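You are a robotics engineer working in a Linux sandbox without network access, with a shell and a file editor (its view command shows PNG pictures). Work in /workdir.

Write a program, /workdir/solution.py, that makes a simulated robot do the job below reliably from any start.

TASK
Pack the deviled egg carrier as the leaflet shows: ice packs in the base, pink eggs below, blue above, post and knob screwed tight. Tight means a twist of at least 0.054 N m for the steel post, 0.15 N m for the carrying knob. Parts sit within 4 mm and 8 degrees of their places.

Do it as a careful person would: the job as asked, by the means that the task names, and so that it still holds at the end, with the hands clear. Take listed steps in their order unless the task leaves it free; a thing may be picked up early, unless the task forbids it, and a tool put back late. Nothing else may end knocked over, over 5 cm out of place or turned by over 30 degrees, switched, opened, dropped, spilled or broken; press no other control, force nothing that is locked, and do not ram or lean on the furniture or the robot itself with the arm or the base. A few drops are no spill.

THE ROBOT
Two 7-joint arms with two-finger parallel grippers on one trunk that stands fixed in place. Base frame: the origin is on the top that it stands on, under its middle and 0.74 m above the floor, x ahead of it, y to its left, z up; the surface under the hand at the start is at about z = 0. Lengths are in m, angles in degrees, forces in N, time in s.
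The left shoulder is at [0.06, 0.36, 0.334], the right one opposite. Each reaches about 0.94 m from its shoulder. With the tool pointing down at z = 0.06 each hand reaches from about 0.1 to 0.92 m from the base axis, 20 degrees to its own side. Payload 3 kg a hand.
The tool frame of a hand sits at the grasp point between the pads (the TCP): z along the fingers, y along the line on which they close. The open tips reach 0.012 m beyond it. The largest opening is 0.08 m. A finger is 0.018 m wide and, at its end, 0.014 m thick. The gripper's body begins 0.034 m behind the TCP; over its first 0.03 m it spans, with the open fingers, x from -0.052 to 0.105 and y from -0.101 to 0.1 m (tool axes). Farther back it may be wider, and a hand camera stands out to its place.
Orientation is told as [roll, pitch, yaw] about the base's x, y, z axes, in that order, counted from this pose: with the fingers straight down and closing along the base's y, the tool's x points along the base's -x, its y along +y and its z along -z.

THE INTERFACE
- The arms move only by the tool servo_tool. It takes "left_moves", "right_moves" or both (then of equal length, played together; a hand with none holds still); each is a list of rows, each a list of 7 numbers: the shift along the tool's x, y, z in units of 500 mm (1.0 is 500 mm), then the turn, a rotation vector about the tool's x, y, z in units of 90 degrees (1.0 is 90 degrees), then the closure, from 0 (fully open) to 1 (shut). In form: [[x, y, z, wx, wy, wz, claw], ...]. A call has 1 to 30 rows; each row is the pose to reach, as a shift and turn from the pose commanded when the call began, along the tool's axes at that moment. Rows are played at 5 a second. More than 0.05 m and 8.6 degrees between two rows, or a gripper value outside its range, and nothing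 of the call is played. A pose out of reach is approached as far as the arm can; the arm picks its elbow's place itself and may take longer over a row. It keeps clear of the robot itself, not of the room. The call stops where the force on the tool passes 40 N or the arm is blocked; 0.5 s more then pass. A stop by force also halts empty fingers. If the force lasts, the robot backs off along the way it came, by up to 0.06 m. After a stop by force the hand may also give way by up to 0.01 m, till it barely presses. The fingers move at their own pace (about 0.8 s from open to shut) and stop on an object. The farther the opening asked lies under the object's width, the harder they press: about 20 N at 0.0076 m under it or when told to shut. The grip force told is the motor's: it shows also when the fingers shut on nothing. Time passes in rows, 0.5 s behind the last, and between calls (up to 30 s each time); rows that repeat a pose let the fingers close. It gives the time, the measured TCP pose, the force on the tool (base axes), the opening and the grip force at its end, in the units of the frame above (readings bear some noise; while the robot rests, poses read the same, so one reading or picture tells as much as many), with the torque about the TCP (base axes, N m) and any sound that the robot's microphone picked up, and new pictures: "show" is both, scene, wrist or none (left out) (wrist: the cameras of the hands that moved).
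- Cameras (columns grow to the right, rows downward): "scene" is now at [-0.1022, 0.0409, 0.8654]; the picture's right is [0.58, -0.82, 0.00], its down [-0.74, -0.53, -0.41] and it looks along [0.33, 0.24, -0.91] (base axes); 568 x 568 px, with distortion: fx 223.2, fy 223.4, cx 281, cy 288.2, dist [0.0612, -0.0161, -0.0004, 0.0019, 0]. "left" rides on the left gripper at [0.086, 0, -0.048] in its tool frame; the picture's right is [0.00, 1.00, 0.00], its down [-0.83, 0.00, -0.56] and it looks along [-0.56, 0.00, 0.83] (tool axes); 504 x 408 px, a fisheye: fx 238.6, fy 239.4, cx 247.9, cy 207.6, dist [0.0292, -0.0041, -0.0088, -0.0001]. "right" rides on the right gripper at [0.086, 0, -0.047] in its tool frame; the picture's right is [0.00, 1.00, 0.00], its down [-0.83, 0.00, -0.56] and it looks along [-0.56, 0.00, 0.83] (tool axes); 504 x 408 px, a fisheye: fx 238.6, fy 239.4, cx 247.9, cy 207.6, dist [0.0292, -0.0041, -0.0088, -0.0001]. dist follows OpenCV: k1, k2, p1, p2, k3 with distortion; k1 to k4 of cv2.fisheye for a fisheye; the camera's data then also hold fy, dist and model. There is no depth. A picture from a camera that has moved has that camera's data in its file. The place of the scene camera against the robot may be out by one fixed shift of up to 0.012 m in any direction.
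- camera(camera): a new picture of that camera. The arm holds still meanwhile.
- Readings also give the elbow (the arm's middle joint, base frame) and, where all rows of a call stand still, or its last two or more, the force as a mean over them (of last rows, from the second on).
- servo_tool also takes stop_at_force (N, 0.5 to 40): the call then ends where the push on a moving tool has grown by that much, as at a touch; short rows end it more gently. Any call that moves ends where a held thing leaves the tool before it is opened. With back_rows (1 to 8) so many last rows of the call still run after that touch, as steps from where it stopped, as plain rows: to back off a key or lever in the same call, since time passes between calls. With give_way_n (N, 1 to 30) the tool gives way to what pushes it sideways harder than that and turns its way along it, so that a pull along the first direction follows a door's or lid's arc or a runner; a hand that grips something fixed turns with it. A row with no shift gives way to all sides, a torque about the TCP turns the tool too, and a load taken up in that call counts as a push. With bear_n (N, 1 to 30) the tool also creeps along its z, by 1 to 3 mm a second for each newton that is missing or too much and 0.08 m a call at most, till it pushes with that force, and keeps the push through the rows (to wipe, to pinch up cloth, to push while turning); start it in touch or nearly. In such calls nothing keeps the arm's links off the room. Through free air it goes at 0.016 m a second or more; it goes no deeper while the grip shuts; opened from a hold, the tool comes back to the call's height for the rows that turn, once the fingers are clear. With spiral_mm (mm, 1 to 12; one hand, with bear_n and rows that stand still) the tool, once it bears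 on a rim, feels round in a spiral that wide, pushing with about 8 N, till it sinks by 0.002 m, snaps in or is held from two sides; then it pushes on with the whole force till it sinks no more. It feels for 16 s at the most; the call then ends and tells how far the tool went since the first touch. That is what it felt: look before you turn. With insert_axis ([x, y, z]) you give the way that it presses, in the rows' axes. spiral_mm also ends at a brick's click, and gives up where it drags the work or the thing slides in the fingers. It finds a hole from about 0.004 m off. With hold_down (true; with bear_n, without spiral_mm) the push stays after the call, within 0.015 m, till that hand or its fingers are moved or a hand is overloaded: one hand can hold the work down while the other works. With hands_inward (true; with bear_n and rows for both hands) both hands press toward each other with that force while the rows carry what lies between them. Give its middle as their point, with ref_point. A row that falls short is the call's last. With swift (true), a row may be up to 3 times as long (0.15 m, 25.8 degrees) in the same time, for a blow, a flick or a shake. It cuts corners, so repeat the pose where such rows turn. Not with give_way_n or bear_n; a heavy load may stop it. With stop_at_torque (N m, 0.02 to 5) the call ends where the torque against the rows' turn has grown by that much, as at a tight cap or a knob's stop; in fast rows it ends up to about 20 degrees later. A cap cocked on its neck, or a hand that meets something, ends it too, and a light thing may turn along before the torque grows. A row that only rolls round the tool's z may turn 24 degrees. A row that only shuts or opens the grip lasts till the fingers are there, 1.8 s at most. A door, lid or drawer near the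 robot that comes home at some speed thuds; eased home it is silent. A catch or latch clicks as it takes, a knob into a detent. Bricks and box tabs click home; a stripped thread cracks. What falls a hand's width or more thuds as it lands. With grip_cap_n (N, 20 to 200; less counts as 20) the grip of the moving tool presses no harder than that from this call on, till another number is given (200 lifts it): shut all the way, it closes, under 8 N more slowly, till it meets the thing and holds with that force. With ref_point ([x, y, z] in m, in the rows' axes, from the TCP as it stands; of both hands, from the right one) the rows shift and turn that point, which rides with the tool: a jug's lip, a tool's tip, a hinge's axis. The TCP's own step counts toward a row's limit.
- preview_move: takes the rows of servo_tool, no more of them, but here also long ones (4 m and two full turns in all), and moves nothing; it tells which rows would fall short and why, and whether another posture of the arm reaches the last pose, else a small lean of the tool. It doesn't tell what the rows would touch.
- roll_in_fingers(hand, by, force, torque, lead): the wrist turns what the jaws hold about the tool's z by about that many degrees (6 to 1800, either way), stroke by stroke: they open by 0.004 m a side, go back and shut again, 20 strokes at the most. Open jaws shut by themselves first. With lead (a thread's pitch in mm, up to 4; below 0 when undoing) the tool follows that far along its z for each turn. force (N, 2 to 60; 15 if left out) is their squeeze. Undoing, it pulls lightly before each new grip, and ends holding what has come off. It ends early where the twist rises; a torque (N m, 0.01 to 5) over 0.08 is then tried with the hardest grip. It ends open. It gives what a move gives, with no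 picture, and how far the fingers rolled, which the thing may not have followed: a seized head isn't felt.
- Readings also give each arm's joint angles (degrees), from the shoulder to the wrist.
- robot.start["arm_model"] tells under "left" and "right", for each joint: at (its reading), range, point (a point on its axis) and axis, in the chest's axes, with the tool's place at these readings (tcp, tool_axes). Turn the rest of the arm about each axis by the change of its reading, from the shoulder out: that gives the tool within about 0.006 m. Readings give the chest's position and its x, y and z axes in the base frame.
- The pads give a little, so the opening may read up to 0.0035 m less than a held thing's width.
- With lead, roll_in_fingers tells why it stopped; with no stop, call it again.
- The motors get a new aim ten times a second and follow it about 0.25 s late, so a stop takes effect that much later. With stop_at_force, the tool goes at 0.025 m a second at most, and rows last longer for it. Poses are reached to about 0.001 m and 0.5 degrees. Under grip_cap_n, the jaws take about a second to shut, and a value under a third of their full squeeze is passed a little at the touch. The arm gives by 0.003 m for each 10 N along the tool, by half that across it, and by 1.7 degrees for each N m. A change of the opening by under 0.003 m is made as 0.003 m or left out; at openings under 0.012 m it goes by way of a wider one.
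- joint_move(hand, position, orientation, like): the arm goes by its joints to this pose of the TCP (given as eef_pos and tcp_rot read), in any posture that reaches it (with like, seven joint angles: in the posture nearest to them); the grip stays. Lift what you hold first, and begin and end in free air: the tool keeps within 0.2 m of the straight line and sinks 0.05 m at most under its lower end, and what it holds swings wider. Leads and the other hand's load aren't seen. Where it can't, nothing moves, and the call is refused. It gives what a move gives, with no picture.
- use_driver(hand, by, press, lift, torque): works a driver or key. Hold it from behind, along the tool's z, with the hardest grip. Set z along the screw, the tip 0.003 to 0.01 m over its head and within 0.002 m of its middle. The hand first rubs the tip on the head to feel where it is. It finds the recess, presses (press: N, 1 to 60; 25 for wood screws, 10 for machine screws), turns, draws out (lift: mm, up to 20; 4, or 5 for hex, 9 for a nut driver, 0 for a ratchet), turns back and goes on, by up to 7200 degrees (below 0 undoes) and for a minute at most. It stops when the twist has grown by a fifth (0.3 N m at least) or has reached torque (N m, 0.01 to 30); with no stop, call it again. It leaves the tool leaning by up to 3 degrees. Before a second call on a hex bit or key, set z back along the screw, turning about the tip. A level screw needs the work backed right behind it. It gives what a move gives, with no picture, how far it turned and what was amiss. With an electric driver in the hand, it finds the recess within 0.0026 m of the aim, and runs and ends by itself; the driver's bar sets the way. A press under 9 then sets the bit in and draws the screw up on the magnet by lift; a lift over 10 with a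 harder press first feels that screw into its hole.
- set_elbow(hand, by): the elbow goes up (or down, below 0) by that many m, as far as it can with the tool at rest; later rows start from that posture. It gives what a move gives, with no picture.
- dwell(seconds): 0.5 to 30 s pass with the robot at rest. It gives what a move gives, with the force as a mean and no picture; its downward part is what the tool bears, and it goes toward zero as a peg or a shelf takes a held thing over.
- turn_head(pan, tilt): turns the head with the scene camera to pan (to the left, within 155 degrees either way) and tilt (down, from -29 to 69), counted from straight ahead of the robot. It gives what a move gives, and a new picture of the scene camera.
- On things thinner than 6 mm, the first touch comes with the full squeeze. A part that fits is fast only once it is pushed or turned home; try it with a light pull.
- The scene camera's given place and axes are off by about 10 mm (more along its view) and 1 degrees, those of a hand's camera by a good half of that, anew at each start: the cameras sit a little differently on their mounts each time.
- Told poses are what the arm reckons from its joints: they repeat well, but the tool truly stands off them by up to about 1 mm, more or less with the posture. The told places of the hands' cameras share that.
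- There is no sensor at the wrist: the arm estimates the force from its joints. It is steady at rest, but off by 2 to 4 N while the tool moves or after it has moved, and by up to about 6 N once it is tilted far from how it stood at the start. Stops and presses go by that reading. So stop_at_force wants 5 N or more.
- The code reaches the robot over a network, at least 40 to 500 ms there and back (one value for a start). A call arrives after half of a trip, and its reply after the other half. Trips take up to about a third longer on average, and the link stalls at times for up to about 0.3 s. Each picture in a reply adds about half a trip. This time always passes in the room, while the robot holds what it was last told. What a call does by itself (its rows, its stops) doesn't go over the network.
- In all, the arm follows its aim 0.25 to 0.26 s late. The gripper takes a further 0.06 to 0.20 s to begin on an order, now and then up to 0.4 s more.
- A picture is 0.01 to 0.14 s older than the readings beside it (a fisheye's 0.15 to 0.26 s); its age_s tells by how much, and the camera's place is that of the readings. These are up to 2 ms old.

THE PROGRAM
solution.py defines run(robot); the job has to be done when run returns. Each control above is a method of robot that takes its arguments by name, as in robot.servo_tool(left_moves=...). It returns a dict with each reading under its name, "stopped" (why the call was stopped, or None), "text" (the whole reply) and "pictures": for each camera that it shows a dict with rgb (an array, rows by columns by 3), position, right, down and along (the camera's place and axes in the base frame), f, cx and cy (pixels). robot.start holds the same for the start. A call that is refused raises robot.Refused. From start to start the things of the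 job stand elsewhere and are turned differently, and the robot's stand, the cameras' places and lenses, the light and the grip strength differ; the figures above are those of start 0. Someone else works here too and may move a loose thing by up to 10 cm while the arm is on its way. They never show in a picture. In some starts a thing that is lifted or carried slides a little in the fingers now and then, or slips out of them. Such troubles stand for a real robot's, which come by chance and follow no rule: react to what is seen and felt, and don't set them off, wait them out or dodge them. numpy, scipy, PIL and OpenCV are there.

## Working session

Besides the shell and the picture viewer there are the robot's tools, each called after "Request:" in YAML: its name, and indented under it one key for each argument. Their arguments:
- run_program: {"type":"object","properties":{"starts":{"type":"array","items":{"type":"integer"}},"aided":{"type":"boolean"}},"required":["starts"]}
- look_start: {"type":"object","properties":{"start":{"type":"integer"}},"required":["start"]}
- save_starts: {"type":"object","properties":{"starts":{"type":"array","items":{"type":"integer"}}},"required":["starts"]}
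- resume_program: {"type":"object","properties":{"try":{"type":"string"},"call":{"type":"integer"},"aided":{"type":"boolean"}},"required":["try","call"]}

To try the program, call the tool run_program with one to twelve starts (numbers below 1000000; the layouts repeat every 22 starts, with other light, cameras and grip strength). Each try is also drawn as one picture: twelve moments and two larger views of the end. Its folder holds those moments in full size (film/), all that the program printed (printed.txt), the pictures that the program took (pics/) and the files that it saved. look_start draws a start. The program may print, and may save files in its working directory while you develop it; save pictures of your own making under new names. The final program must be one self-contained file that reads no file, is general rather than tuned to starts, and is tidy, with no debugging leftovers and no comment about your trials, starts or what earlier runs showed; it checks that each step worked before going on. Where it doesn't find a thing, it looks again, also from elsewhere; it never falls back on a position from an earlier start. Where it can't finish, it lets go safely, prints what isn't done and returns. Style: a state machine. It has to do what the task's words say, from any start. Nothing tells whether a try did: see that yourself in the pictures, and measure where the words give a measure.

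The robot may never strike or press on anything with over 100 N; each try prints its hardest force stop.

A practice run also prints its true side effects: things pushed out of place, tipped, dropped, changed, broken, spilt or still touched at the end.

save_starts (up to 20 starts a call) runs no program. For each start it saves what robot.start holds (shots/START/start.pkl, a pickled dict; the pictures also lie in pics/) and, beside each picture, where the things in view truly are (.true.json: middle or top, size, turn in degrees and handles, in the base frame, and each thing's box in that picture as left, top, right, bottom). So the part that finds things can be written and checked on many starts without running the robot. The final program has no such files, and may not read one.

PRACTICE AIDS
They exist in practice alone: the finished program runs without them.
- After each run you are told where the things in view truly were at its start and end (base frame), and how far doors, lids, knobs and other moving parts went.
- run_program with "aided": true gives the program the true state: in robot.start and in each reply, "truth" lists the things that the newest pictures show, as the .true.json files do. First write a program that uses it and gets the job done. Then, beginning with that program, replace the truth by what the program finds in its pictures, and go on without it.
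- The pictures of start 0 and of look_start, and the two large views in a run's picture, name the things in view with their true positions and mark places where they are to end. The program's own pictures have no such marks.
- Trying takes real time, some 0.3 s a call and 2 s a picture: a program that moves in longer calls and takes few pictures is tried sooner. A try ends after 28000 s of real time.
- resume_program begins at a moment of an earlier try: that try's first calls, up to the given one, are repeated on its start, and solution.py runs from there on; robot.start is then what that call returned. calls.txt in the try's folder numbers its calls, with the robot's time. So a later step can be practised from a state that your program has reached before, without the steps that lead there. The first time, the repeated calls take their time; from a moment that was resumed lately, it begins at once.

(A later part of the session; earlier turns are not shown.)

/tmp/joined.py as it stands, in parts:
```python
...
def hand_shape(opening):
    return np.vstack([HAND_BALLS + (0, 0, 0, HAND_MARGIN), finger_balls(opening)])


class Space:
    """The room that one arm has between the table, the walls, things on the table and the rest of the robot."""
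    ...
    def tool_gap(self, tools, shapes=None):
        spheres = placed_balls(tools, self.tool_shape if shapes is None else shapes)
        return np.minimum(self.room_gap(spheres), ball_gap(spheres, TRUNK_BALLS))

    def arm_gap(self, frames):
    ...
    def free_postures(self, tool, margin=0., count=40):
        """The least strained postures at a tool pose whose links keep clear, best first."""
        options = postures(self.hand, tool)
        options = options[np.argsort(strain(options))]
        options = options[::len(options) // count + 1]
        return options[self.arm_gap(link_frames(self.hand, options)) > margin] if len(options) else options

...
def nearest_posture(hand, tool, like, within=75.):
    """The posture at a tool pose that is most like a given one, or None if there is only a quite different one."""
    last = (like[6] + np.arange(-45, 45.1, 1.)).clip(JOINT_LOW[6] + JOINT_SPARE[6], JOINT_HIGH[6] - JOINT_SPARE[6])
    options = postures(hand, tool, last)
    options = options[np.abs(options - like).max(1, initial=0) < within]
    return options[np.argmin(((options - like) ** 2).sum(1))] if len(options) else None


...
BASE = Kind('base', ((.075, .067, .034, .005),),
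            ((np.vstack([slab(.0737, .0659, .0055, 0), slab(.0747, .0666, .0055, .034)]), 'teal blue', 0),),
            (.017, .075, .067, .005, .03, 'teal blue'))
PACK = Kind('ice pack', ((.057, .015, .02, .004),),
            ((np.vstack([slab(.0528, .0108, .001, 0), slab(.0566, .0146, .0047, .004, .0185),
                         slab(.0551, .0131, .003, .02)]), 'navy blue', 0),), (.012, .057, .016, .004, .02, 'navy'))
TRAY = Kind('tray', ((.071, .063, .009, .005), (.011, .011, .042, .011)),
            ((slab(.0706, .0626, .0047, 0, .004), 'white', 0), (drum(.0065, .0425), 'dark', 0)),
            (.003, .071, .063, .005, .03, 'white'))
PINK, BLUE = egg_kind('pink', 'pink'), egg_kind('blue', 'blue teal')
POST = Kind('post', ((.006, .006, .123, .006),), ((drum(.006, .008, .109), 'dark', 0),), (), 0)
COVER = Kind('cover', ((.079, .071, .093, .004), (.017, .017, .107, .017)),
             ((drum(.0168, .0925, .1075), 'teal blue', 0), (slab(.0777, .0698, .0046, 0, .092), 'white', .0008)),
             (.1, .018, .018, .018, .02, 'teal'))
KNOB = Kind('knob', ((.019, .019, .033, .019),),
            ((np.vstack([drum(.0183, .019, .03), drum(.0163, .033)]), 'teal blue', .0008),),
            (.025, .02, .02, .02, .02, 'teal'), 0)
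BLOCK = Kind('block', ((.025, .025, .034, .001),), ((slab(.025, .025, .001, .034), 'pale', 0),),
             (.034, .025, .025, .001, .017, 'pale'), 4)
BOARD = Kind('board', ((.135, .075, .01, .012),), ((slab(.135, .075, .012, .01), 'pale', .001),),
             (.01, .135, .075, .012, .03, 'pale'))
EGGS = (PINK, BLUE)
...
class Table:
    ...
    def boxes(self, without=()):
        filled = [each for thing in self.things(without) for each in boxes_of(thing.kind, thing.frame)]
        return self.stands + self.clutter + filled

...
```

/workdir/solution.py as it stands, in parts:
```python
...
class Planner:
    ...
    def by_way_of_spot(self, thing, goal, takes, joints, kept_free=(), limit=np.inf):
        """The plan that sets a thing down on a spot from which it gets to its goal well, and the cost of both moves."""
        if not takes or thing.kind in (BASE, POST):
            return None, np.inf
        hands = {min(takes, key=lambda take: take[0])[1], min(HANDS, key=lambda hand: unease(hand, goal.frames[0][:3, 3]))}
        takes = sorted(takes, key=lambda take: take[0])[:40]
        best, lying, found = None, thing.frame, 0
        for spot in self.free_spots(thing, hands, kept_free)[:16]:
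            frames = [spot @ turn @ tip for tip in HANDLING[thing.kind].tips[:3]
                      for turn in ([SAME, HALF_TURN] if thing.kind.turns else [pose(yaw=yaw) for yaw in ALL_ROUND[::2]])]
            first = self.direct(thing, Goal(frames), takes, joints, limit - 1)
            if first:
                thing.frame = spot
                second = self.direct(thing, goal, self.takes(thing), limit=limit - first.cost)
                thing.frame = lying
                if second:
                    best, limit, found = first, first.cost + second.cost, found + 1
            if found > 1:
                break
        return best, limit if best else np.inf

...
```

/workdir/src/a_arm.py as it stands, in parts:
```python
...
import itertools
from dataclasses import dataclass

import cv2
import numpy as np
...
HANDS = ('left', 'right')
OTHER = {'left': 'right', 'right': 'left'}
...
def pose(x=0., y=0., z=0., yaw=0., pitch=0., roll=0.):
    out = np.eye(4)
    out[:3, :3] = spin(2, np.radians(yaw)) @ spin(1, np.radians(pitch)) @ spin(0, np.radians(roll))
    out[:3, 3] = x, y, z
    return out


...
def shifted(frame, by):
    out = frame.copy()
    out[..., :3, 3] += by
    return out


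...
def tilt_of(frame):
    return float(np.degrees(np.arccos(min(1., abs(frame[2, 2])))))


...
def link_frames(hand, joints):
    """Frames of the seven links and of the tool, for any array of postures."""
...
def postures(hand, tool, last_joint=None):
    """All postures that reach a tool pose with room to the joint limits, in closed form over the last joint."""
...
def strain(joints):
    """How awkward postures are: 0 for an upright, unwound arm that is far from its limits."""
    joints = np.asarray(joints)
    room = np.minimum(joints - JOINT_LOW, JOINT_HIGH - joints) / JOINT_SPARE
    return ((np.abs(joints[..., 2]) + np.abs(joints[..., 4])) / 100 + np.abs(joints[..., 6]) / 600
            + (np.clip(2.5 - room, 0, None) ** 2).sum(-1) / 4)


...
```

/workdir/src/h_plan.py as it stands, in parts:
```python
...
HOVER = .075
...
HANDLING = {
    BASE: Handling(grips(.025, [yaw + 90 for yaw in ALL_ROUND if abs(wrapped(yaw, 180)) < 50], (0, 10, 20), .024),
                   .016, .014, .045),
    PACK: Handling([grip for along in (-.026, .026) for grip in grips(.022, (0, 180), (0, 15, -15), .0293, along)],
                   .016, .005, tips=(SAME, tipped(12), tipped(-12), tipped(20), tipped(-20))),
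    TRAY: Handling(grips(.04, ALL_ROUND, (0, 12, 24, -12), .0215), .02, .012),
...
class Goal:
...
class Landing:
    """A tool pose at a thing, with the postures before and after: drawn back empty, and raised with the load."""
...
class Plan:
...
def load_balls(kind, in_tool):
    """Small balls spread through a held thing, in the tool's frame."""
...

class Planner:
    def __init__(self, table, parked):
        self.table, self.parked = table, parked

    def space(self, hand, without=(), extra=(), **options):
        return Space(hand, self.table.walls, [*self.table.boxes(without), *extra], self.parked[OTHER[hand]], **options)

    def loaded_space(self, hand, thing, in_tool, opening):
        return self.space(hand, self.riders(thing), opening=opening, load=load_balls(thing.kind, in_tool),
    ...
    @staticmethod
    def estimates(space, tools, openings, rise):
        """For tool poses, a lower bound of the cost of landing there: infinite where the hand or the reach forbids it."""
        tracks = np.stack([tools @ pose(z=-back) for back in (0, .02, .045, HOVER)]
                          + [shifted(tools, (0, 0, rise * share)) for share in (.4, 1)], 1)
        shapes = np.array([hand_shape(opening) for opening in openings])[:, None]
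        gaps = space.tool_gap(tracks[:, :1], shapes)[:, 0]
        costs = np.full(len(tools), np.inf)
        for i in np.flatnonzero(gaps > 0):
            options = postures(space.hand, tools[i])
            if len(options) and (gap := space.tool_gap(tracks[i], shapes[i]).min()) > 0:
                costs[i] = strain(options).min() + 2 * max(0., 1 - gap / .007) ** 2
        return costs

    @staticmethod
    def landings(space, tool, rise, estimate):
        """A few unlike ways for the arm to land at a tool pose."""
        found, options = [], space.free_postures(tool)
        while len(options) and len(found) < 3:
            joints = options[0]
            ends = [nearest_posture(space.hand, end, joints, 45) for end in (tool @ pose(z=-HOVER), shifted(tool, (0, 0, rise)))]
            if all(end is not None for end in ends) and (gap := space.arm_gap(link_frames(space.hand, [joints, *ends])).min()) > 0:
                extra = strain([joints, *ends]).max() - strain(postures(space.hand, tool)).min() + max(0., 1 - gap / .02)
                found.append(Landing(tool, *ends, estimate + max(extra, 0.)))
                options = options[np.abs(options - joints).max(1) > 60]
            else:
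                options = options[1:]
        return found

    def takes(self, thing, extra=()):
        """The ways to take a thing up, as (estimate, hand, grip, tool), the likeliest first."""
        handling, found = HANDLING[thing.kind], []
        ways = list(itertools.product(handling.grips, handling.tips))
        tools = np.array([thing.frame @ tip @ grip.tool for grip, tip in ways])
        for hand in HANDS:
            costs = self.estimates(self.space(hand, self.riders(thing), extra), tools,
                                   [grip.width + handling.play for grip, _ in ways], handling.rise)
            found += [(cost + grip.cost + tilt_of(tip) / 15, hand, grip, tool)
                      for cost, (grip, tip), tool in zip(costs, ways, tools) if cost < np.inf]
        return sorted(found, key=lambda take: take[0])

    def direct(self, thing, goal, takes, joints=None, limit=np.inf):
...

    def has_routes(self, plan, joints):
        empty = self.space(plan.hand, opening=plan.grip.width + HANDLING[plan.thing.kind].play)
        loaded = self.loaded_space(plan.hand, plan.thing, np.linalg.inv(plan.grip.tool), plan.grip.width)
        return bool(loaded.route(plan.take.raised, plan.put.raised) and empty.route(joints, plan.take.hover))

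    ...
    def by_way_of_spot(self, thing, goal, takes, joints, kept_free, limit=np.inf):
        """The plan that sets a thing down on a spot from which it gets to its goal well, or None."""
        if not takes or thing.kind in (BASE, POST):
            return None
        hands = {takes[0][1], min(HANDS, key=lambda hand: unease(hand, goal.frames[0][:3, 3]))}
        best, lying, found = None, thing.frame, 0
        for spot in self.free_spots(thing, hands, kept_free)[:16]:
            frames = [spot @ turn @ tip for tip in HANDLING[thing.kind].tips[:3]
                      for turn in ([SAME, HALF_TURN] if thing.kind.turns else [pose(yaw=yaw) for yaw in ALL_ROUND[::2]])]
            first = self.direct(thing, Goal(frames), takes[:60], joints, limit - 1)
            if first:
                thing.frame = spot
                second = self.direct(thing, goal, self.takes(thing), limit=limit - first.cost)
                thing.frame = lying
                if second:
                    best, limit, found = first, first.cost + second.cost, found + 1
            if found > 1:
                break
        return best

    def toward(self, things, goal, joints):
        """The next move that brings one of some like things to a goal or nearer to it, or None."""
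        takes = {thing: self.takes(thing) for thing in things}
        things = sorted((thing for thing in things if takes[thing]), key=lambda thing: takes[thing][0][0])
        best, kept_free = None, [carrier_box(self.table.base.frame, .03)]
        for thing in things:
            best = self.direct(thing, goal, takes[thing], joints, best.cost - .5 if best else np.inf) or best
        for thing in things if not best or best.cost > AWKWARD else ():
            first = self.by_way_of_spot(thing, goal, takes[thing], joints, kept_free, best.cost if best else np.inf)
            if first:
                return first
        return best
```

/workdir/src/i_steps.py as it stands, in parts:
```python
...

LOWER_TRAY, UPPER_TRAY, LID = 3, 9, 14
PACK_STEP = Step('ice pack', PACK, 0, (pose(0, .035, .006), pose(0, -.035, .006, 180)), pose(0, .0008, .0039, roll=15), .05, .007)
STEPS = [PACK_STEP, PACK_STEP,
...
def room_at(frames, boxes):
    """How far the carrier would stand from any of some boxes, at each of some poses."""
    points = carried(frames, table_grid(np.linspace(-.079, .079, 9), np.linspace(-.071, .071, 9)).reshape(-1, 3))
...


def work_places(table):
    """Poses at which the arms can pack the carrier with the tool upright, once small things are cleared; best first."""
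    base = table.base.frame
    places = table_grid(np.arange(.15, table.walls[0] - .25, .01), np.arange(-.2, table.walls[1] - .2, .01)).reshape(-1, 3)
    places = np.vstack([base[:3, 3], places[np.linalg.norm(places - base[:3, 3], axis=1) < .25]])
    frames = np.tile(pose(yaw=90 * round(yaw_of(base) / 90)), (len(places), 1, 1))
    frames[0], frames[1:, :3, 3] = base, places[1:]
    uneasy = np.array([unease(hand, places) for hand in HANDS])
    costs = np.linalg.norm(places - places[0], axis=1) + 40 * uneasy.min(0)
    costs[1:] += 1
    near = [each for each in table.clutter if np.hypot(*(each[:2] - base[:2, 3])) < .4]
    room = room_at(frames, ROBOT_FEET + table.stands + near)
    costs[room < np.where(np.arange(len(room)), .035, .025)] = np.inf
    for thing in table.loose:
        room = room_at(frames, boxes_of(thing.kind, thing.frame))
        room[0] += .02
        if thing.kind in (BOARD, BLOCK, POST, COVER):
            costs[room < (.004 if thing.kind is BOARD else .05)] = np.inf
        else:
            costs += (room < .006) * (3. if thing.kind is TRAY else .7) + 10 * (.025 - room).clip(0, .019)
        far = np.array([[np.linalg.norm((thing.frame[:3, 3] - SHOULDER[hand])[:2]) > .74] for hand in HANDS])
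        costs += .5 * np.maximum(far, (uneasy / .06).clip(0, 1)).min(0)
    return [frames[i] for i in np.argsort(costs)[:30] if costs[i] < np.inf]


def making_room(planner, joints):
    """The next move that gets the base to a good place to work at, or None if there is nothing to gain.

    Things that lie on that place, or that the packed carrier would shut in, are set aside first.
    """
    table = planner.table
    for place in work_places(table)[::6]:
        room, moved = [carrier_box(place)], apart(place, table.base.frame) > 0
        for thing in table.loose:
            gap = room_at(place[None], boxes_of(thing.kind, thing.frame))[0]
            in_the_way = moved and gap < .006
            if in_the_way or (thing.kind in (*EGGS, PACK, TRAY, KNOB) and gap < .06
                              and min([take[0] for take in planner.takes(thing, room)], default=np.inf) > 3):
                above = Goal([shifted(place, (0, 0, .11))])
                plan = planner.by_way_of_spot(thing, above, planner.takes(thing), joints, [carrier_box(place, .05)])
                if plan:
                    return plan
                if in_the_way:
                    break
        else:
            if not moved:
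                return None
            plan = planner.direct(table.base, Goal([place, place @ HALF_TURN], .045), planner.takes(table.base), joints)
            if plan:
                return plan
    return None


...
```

```bash
cd /workdir && python3 - <<'EOF'
s=open('src/h_plan.py').read()
i=s.index('class Planner:'); j=s.index('    def has_routes')
s=s[:i]+'''def estimates(space, tools, openings, rise):
    """For tool poses, a lower bound of the cost of landing there: infinite where the hand or the reach forbids it."""
    tracks = np.stack([tools @ pose(z=-back) for back in (0, .02, .045, HOVER)]
                      + [shifted(tools, (0, 0, rise * share)) for share in (.4, 1)], 1)
    shapes = np.array([hand_shape(opening) for opening in openings])[:, None]
    costs = np.full(len(tools), np.inf)
    for i in np.flatnonzero(space.tool_gap(tracks[:, :1], shapes)[:, 0] > 0):
        options = postures(space.hand, tools[i])
        if len(options) and (gap := space.tool_gap(tracks[i], shapes[i]).min()) > 0:
            costs[i] = strain(options).min() + 2 * max(0., 1 - gap / .007) ** 2
    return costs


def landings(space, tool, rise, estimate):
    """A few unlike ways for the arm to land at a tool pose."""
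    found, options = [], space.free_postures(tool)
    least = strain(postures(space.hand, tool)).min()
    for _ in range(8):
        if not len(options) or len(found) > 2:
            break
        joints, unlike = options[0], 10
        ends = [nearest_posture(space.hand, end, joints, 45) for end in (tool @ pose(z=-HOVER), shifted(tool, (0, 0, rise)))]
        if all(end is not None for end in ends):
            gap = space.arm_gap(link_frames(space.hand, [joints, *ends])).min()
            if gap > 0:
                found.append(Landing(tool, *ends, estimate + strain([joints, *ends]).max() - least + max(0., 1 - gap / .02)))
                unlike = 60
        options = options[np.abs(options - joints).max(1) > unlike]
    return found


@dataclass(eq=False)
class Take:
    """One way to take a thing up. The arm's postures are only worked out once they are wanted."""
    space: Space
    grip: Grip
    tool: np.ndarray
    rise: float
    estimate: float

    @cached_property
    def landings(self):
        return landings(self.space, self.tool, self.rise, self.estimate)


def easiest(takes):
    """The way to take a thing that costs least once the arm's postures are worked out, and that cost."""
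    best = None, np.inf
    for take in takes:
        if take.estimate < best[1] - .2:
            best = min([best] + [(take, landing.cost) for landing in take.landings], key=lambda each: each[1])
    return best


class Planner:
    def __init__(self, table, parked):
        self.table, self.parked = table, parked

    def space(self, hand, without=(), extra=(), **options):
        return Space(hand, self.table.walls, [*self.table.boxes(without), *extra], self.parked[OTHER[hand]], **options)

    def loaded_space(self, hand, thing, in_tool, opening):
        return self.space(hand, self.riders(thing), opening=opening, load=load_balls(thing.kind, in_tool),
                          load_up=in_tool[:3, 2])

    def riders(self, thing):
        return self.table.stack if thing in self.table.stack else [thing]

    def takes(self, thing, extra=()):
        """The ways to take a thing up, the likeliest first."""
        handling, found = HANDLING[thing.kind], []
        ways = list(itertools.product(handling.grips, handling.tips))
        tools = np.array([thing.frame @ tip @ grip.tool for grip, tip in ways])
        for hand in HANDS:
            space = self.space(hand, self.riders(thing), extra)
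            costs = estimates(space, tools, [grip.width + handling.play for grip, _ in ways], handling.rise)
            found += [Take(space, grip, tool, handling.rise, cost + grip.cost + tilt_of(tip) / 15)
                      for cost, (grip, tip), tool in zip(costs, ways, tools) if cost < np.inf]
        return sorted(found, key=lambda take: take.estimate)

    def direct(self, thing, goal, takes, joints=None, limit=np.inf):
        """The cheapest plan to bring a thing to a goal in one grip. Given the arms' joints, the routes are checked.

        The search works out a take, then a tool pose at the goal, then the routes, always where the cost is least.
        """
        spaces = {hand: self.space(hand, [*self.riders(thing), *goal.inside]) for hand in HANDS}
        order, routes = itertools.count(), 0
        queue = [(take.estimate, next(order), take) for take in takes if not goal.upright or tilt_of(take.grip.tool) < 1]
        while queue and queue[0][0] < limit and routes < 6 and next(order) < 2500:
            item = heapq.heappop(queue)[2]
            if isinstance(item, Plan):
                if joints is None or self.has_routes(item, joints[item.hand]):
                    return item
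                routes += 1
            elif isinstance(item, Take):
                tools = np.array(goal.frames) @ item.grip.tool
                openings = [item.grip.width + HANDLING[thing.kind].release] * len(tools)
                costs = estimates(spaces[item.space.hand], tools, openings, goal.rise) if item.landings else ()
                for cost, tool in sorted(zip(costs, tools), key=lambda each: each[0])[:4]:
                    heapq.heappush(queue, (item.landings[0].cost + cost, next(order), (item, tool, cost)))
            else:
                take, tool, cost = item
                for up, down in itertools.product(take.landings, landings(spaces[take.space.hand], tool, goal.rise, cost)):
                    change = np.abs(up.raised - down.raised)
                    if change[:6].max() < 130:
                        plan = Plan(take.space.hand, thing, take.grip, goal, up, down, up.cost + down.cost + change.max() / 300)
                        heapq.heappush(queue, (plan.cost, next(order), plan))
        return None

'''+s[j:]
s=s.replace('''        if not takes or thing.kind in (BASE, POST):
            return None
        hands = {takes[0][1], min(''','''        take = easiest(takes)[0]
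        if not take or thing.kind in (BASE, POST):
            return None
        hands = {take.space.hand, min(''').replace("Goal(frames), takes[:60], joints","Goal(frames), takes, joints")
s=s.replace("key=lambda thing: takes[thing][0][0])","key=lambda thing: takes[thing][0].estimate)")
open('src/h_plan.py','w').write(s)
s=open('src/i_steps.py').read()
s=s.replace('''            if in_the_way or (thing.kind in (*EGGS, PACK, TRAY, KNOB) and gap < .06
                              and min([take[0] for take in planner.takes(thing, room)], default=np.inf) > 3):''','''            if in_the_way or (thing.kind in (*EGGS, TRAY, KNOB) and gap < .06 and easiest(planner.takes(thing, room))[1] > 3):''')
open('src/i_steps.py','w').write(s)
s=open('src/a_arm.py').read()
s=s.replace("from dataclasses import dataclass\n","from dataclasses import dataclass\nfrom functools import cached_property\n")
open('src/a_arm.py','w').write(s)
EOF
export OMP_NUM_THREADS=1 OPENBLAS_NUM_THREADS=1; (timeout 570 python3 dev/t_job.py 0 2 4 6 8 10 12 14 16 18 20 & timeout 570 python3 dev/t_job.py 1 3 5 7 9 11 13 15 17 19 21; wait)
```

```text
0 23s/3s 18 L:packf(3.4) *L:b(1.3) *L:base/19(0.5)[0.41 0.45] L:tray/11F(4.1) *L:b/44(4.5)
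1 30s/5s 17 *R:base(0.2)[0.34 0.13] R:p/14(3.4) L:b/14(3.6) R:b/14(4.0) *L:knob/12(1.5)
2 34s/9s 17 L:pack/12f(4.5) *L:base/19(0.6)[0.41 0.45] L:p/14F(5.7) *R:knob/23(1.3)Traceback (most recent call last):
  File "/workdir/dev/t_job.py", line 18, in <module>
    for n in map(int,sys.argv[1:]): sim(n)
                                    ~~~^^^
  File "/workdir/dev/t_job.py", line 10, in sim
    t=time.time(); p,step=next_move(pl,joints); worst=max(worst,time.time()-t)
                          ~~~~~~~~~^^^^^^^^^^^
  File "/tmp/joined.py", line 1364, in next_move
    plan = making_room(planner, joints) if len(table.stack) == LOWER_TRAY and not astray else None
           ~~~~~~~~~~~^^^^^^^^^^^^^^^^^
  File "/tmp/joined.py", line 1344, in making_room
    plan = planner.by_way_of_spot(thing, above, planner.takes(thing), joints, [carrier_box(place, .05)])
                                                ~~~~~~~~~~~~~^^^^^^^
  File "/tmp/joined.py", line 1160, in takes
    handling, found = HANDLING[thing.kind], []
                      ~~~~~~~~^^^^^^^^^^^^
KeyError: Kind(name='board', tiers=((0.135, 0.075, 0.01, 0.012),), outlines=((array([[ 0.135,  0.063,  0.01 ],
       [ 0.135,  0.066,  0.01 ],
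       [ 0.133,  0.069,  0.01 ],
       [ 0.131,  0.071,  0.01 ],
       [ 0.129,  0.073,  0.01 ],
       [ 0.126,  0.075,  0.01 ],
       [ 0.123,  0.075,  0.01 ],
       [-0.123,  0.075,  0.01 ],
       [-0.126,  0.075,  0.01 ],
       [-0.129,  0.073,  0.01 ],
       [-0.131,  0.071,  0.01 ],
       [-0.133,  0.069,  0.01 ],
       [-0.135,  0.066,  0.01 ],
       [-0.135,  0.063,  0.01 ],
       [-0.135, -0.063,  0.01 ],
       [-0.135, -0.066,  0.01 ],
       [-0.133, -0.069,  0.01 ],
       [-0.131, -0.071,  0.01 ],
       [-0.129, -0.073,  0.01 ],
       [-0.126, -0.075,  0.01 ],
       [-0.123, -0.075,  0.01 ],
       [ 0.123, -0.075,  0.01 ],
       [ 0.126, -0.075,  0.01 ],
       [ 0.129, -0.073,  0.01 ],
       [ 0.131, -0.071,  0.01 ],
       [ 0.133, -0.069,  0.01 ],
       [ 0.135, -0.066,  0.01 ],
       [ 0.135, -0.063,  0.01 ]]), 'pale', 0.001),), mark=(0.01, 0.135, 0.075, 0.012, 0.03, 'pale'), turns=2)
Traceback (most recent call last):
  File "/workdir/dev/t_job.py", line 18, in <module>
    for n in map(int,sys.argv[1:]): sim(n)
                                    ~~~^^^
  File "/workdir/dev/t_job.py", line 10, in sim
    t=time.time(); p,step=next_move(pl,joints); worst=max(worst,time.time()-t)
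                          ~~~~~~~~~^^^^^^^^^^^
  File "/tmp/joined.py", line 1364, in next_move
    plan = making_room(planner, joints) if len(table.stack) == LOWER_TRAY and not astray else None
           ~~~~~~~~~~~^^^^^^^^^^^^^^^^^
  File "/tmp/joined.py", line 1344, in making_room
    plan = planner.by_way_of_spot(thing, above, planner.takes(thing), joints, [carrier_box(place, .05)])
                                                ~~~~~~~~~~~~~^^^^^^^
  File "/tmp/joined.py", line 1160, in takes
    handling, found = HANDLING[thing.kind], []
                      ~~~~~~~~^^^^^^^^^^^^
KeyError: Kind(name='board', tiers=((0.135, 0.075, 0.01, 0.012),), outlines=((array([[ 0.135,  0.063,  0.01 ],
       [ 0.135,  0.066,  0.01 ],
       [ 0.133,  0.069,  0.01 ],
       [ 0.131,  0.071,  0.01 ],
       [ 0.129,  0.073,  0.01 ],
       [ 0.126,  0.075,  0.01 ],
       [ 0.123,  0.075,  0.01 ],
       [-0.123,  0.075,  0.01 ],
       [-0.126,  0.075,  0.01 ],
       [-0.129,  0.073,  0.01 ],
       [-0.131,  0.071,  0.01 ],
       [-0.133,  0.069,  0.01 ],
       [-0.135,  0.066,  0.01 ],
       [-0.135,  0.063,  0.01 ],
       [-0.135, -0.063,  0.01 ],
       [-0.135, -0.066,  0.01 ],
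       [-0.133, -0.069,  0.01 ],
       [-0.131, -0.071,  0.01 ],
       [-0.129, -0.073,  0.01 ],
       [-0.126, -0.075,  0.01 ],
       [-0.123, -0.075,  0.01 ],
       [ 0.123, -0.075,  0.01 ],
       [ 0.126, -0.075,  0.01 ],
       [ 0.129, -0.073,  0.01 ],
       [ 0.131, -0.071,  0.01 ],
       [ 0.133, -0.069,  0.01 ],
       [ 0.135, -0.066,  0.01 ],
       [ 0.135, -0.063,  0.01 ]]), 'pale', 0.001),), mark=(0.01, 0.135, 0.075, 0.012, 0.03, 'pale'), turns=2)
```

```bash
cd /workdir && python3 - <<'EOF'
s=open('src/i_steps.py').read()
s=s.replace('''        for thing in table.loose:
            gap = room_at(place[None]''','''        for thing in [thing for thing in table.loose if thing.kind in SMALL_PARTS]:
            gap = room_at(place[None]''').replace("if in_the_way or (thing.kind in (*EGGS, TRAY, KNOB) and gap < .06 and easiest","if in_the_way or (gap < .06 and easiest")
s=s.replace('''        if thing.kind in (BOARD, BLOCK, POST, COVER):
            costs[room < (.004 if thing.kind is BOARD else .05)] = np.inf
        else:
            costs += (room < .006) * (3. if thing.kind is TRAY else .7) + 10 * (.025 - room).clip(0, .019)
''','''        if thing.kind in SMALL_PARTS:
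            costs += (room < .006) * (3. if thing.kind is TRAY else .7) + 10 * (.025 - room).clip(0, .019)
        else:
            costs[room < (.004 if thing.kind is BOARD else .05)] = np.inf
''').replace("LOWER_TRAY, UPPER_TRAY, LID = 3, 9, 14\n","SMALL_PARTS = (PACK, TRAY, PINK, BLUE, KNOB)\nLOWER_TRAY, UPPER_TRAY, LID = 3, 9, 14\n")
open('src/i_steps.py','w').write(s)
EOF
export OMP_NUM_THREADS=1 OPENBLAS_NUM_THREADS=1; (timeout 570 python3 dev/t_job.py 4 6 8 10 12 14 16 18 20 2>&1 | cut -c1-250 | tail -12 & timeout 570 python3 dev/t_job.py 3 5 7 9 11 13 15 17 19 21  2>&1 | cut -c1-250 | tail -12; wait); cat dev/p14.py dev/p15.py | cut -c1-260
```

```text
4 22s/4s 17 L:pack/12f(3.9) *L:base/20(0.6)[0.41 0.45] L:p/52(3.0) *R:knob/12(1.3)
6 29s/10s 17 *L:base/9(0.3)[0.38 0.54] L:p/44(3.9) *R:tray/24(1.9)
8 23s/5s 18 *R:b/30(1.7) *R:base(0.2)[0.36 0.15] *R:p/29(4.5) L:b/21(6.1)
10 26s/7s 18 *L:pack/11(3.6) L:pack/12f(4.2) *L:base/20(0.6)[0.41 0.45] L:p/44(4.9) L:tray/23(4.0) *R:knob/24(2.6)
12 20s/2s 17 *L:b/22(3.8) *R:base/19(2.1)[0.4  0.32] L:b/44(4.1)
14 20s/4s 17 L:pack/19f(3.8) *L:base/19(0.4)[0.42 0.44] R:p/44(4.6) L:b/44(4.2) *R:knob/23(1.4)
16 54s/32s 17 L:pack/19f(4.4) *L:base/20(1.6)[0.41 0.45] L:p/44(3.7) *R:tray/24(1.3) L:b/14(3.1)
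18 22s/3s 16 *R:base(0.1)[0.36 0.15]
20 23s/7s 18 *L:base/19(0.5)[0.36 0.56] L:p/44(5.4) *R:tray/24(2.1) L:b/30(3.2) *R:knob/12(0.7)
3 31s/8s 18 L:pack/15(3.3) L:pack/11f(4.9) *L:b/26(3.3) *L:base/19(0.5)[0.41 0.46] L:p/12(3.2) L:p/44(3.6) *R:tray/24(1.7) L:knobF(3.5)
5 21s/3s 16 *R:base(0.1)[0.35 0.14] R:p/30F(4.4) L:b/45(3.1)
7 27s/4s 18 *R:p/17(2.6) *L:b/44(3.8) *L:knob/12(0.9)
9 26s/5s 17 *L:b/33(2.6) *R:base(0.1)[0.35 0.14] L:b(3.6) L:b/45(3.3)
11 23s/3s 17 L:packf(2.5) L:pack/11(3.6) *L:base/19(0.6)[0.42 0.43] *R:knob/24(1.3)
13 26s/3s 18 *R:b/12(2.2) *R:base(0.1)[0.33 0.12] L:p/15(3.1) *L:p/44(5.0) R:b/29(3.0)
15 22s/3s 17 *L:base/9(0.3)[0.37 0.55] L:p/44(3.7) L:tray/11F(4.3) *R:knob/11(0.8)
17 29s/6s 19 *R:b/14(1.6) *L:b/14(2.5) *R:p/29(4.8) L:b/10(3.7) *L:knob/23(1.3)
19 21s/4s 17 L:pack(3.0) L:pack/19f(4.4) *L:base/19(1.0)[0.42 0.43] L:tray/24(3.9) *R:knob/24(1.3)
21 24s/3s 16 L:b/14F(4.1) R:b/44(4.0) *L:knob/23(1.6)
def run(robot):
    g=Rig(robot); h='right'
    g.call('dwell',seconds=.5); g.grip(h,W(.055))
    for s in range(4):
        g.go(h,[.298,.153,.16],down(g.last[h+'_tcp_rot'][2]+70)); g.go(h,[.298,.153,.158],down(100))
        g.go(h,[.298,.153,.2],down(100));yaws(robot.camera(camera='right')); yaws(robot.camera(camera='scene'));g.go(h,[.298,.153,.158],down(100))
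        g.grip(h,1)
        g.call('servo_tool',right_moves=[[0,0,0,0,0,0,1]]*8,bear_n=12)
        for k in range(3):
            m=[]
            for j in range(8):
                l=g.call('servo_tool',right_moves=[[0,0,0,0,0,5/90,1]]*4,bear_n=12); m.append(l[h+'_moment'][2])
                s=[x for x in l['text'].split('\n') if not x.startswith(('left_','right_','chest','head','time','taken','hardest','stops so'))]
                if s: print(s)
            print(l[h+'_tcp_rot'][2],l[h+'_eef_pos'][2],round(np.mean(m),3)); yaws(robot.camera(camera='right'))
        g.grip(h,W(.055))
def run(robot):
    g=Rig(robot); h='left'
    g.call('dwell',seconds=.5); y=g.last[h+'_tcp_rot'][2]
    g.go(h,[.296,.1525,.119],down(10),claw=W(.02))
    m=[g.call('servo_tool',left_moves=[[0,0,0,0,0,2/90,g.claw[h]]]*4)[h+'_moment'][2] for j in range(6)]; print('free',np.mean(m))
    g.grip(h,1)
    g.call('servo_tool',left_moves=[[0,0,0,0,0,0,1]]*8,bear_n=7); st(g,h,'bear')
    for k in range(6):
        m=[]
        for j in range(5):
            l=g.call('servo_tool',left_moves=[[0,0,0,0,0,6/90,1]]*4); m.append(l[h+'_moment'][2])
            s=[x for x in l['text'].split('\n') if not x.startswith(('left_','right_','chest','head','time','taken','hardest','stops so','left joints'))]
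            if s: print(s)
        print(l[h+'_tcp_rot'][2],l[h+'_eef_pos'][2],l[h+'_ft_force'][2],round(np.mean(m),3)); yaws(robot.camera(camera='left'))
```

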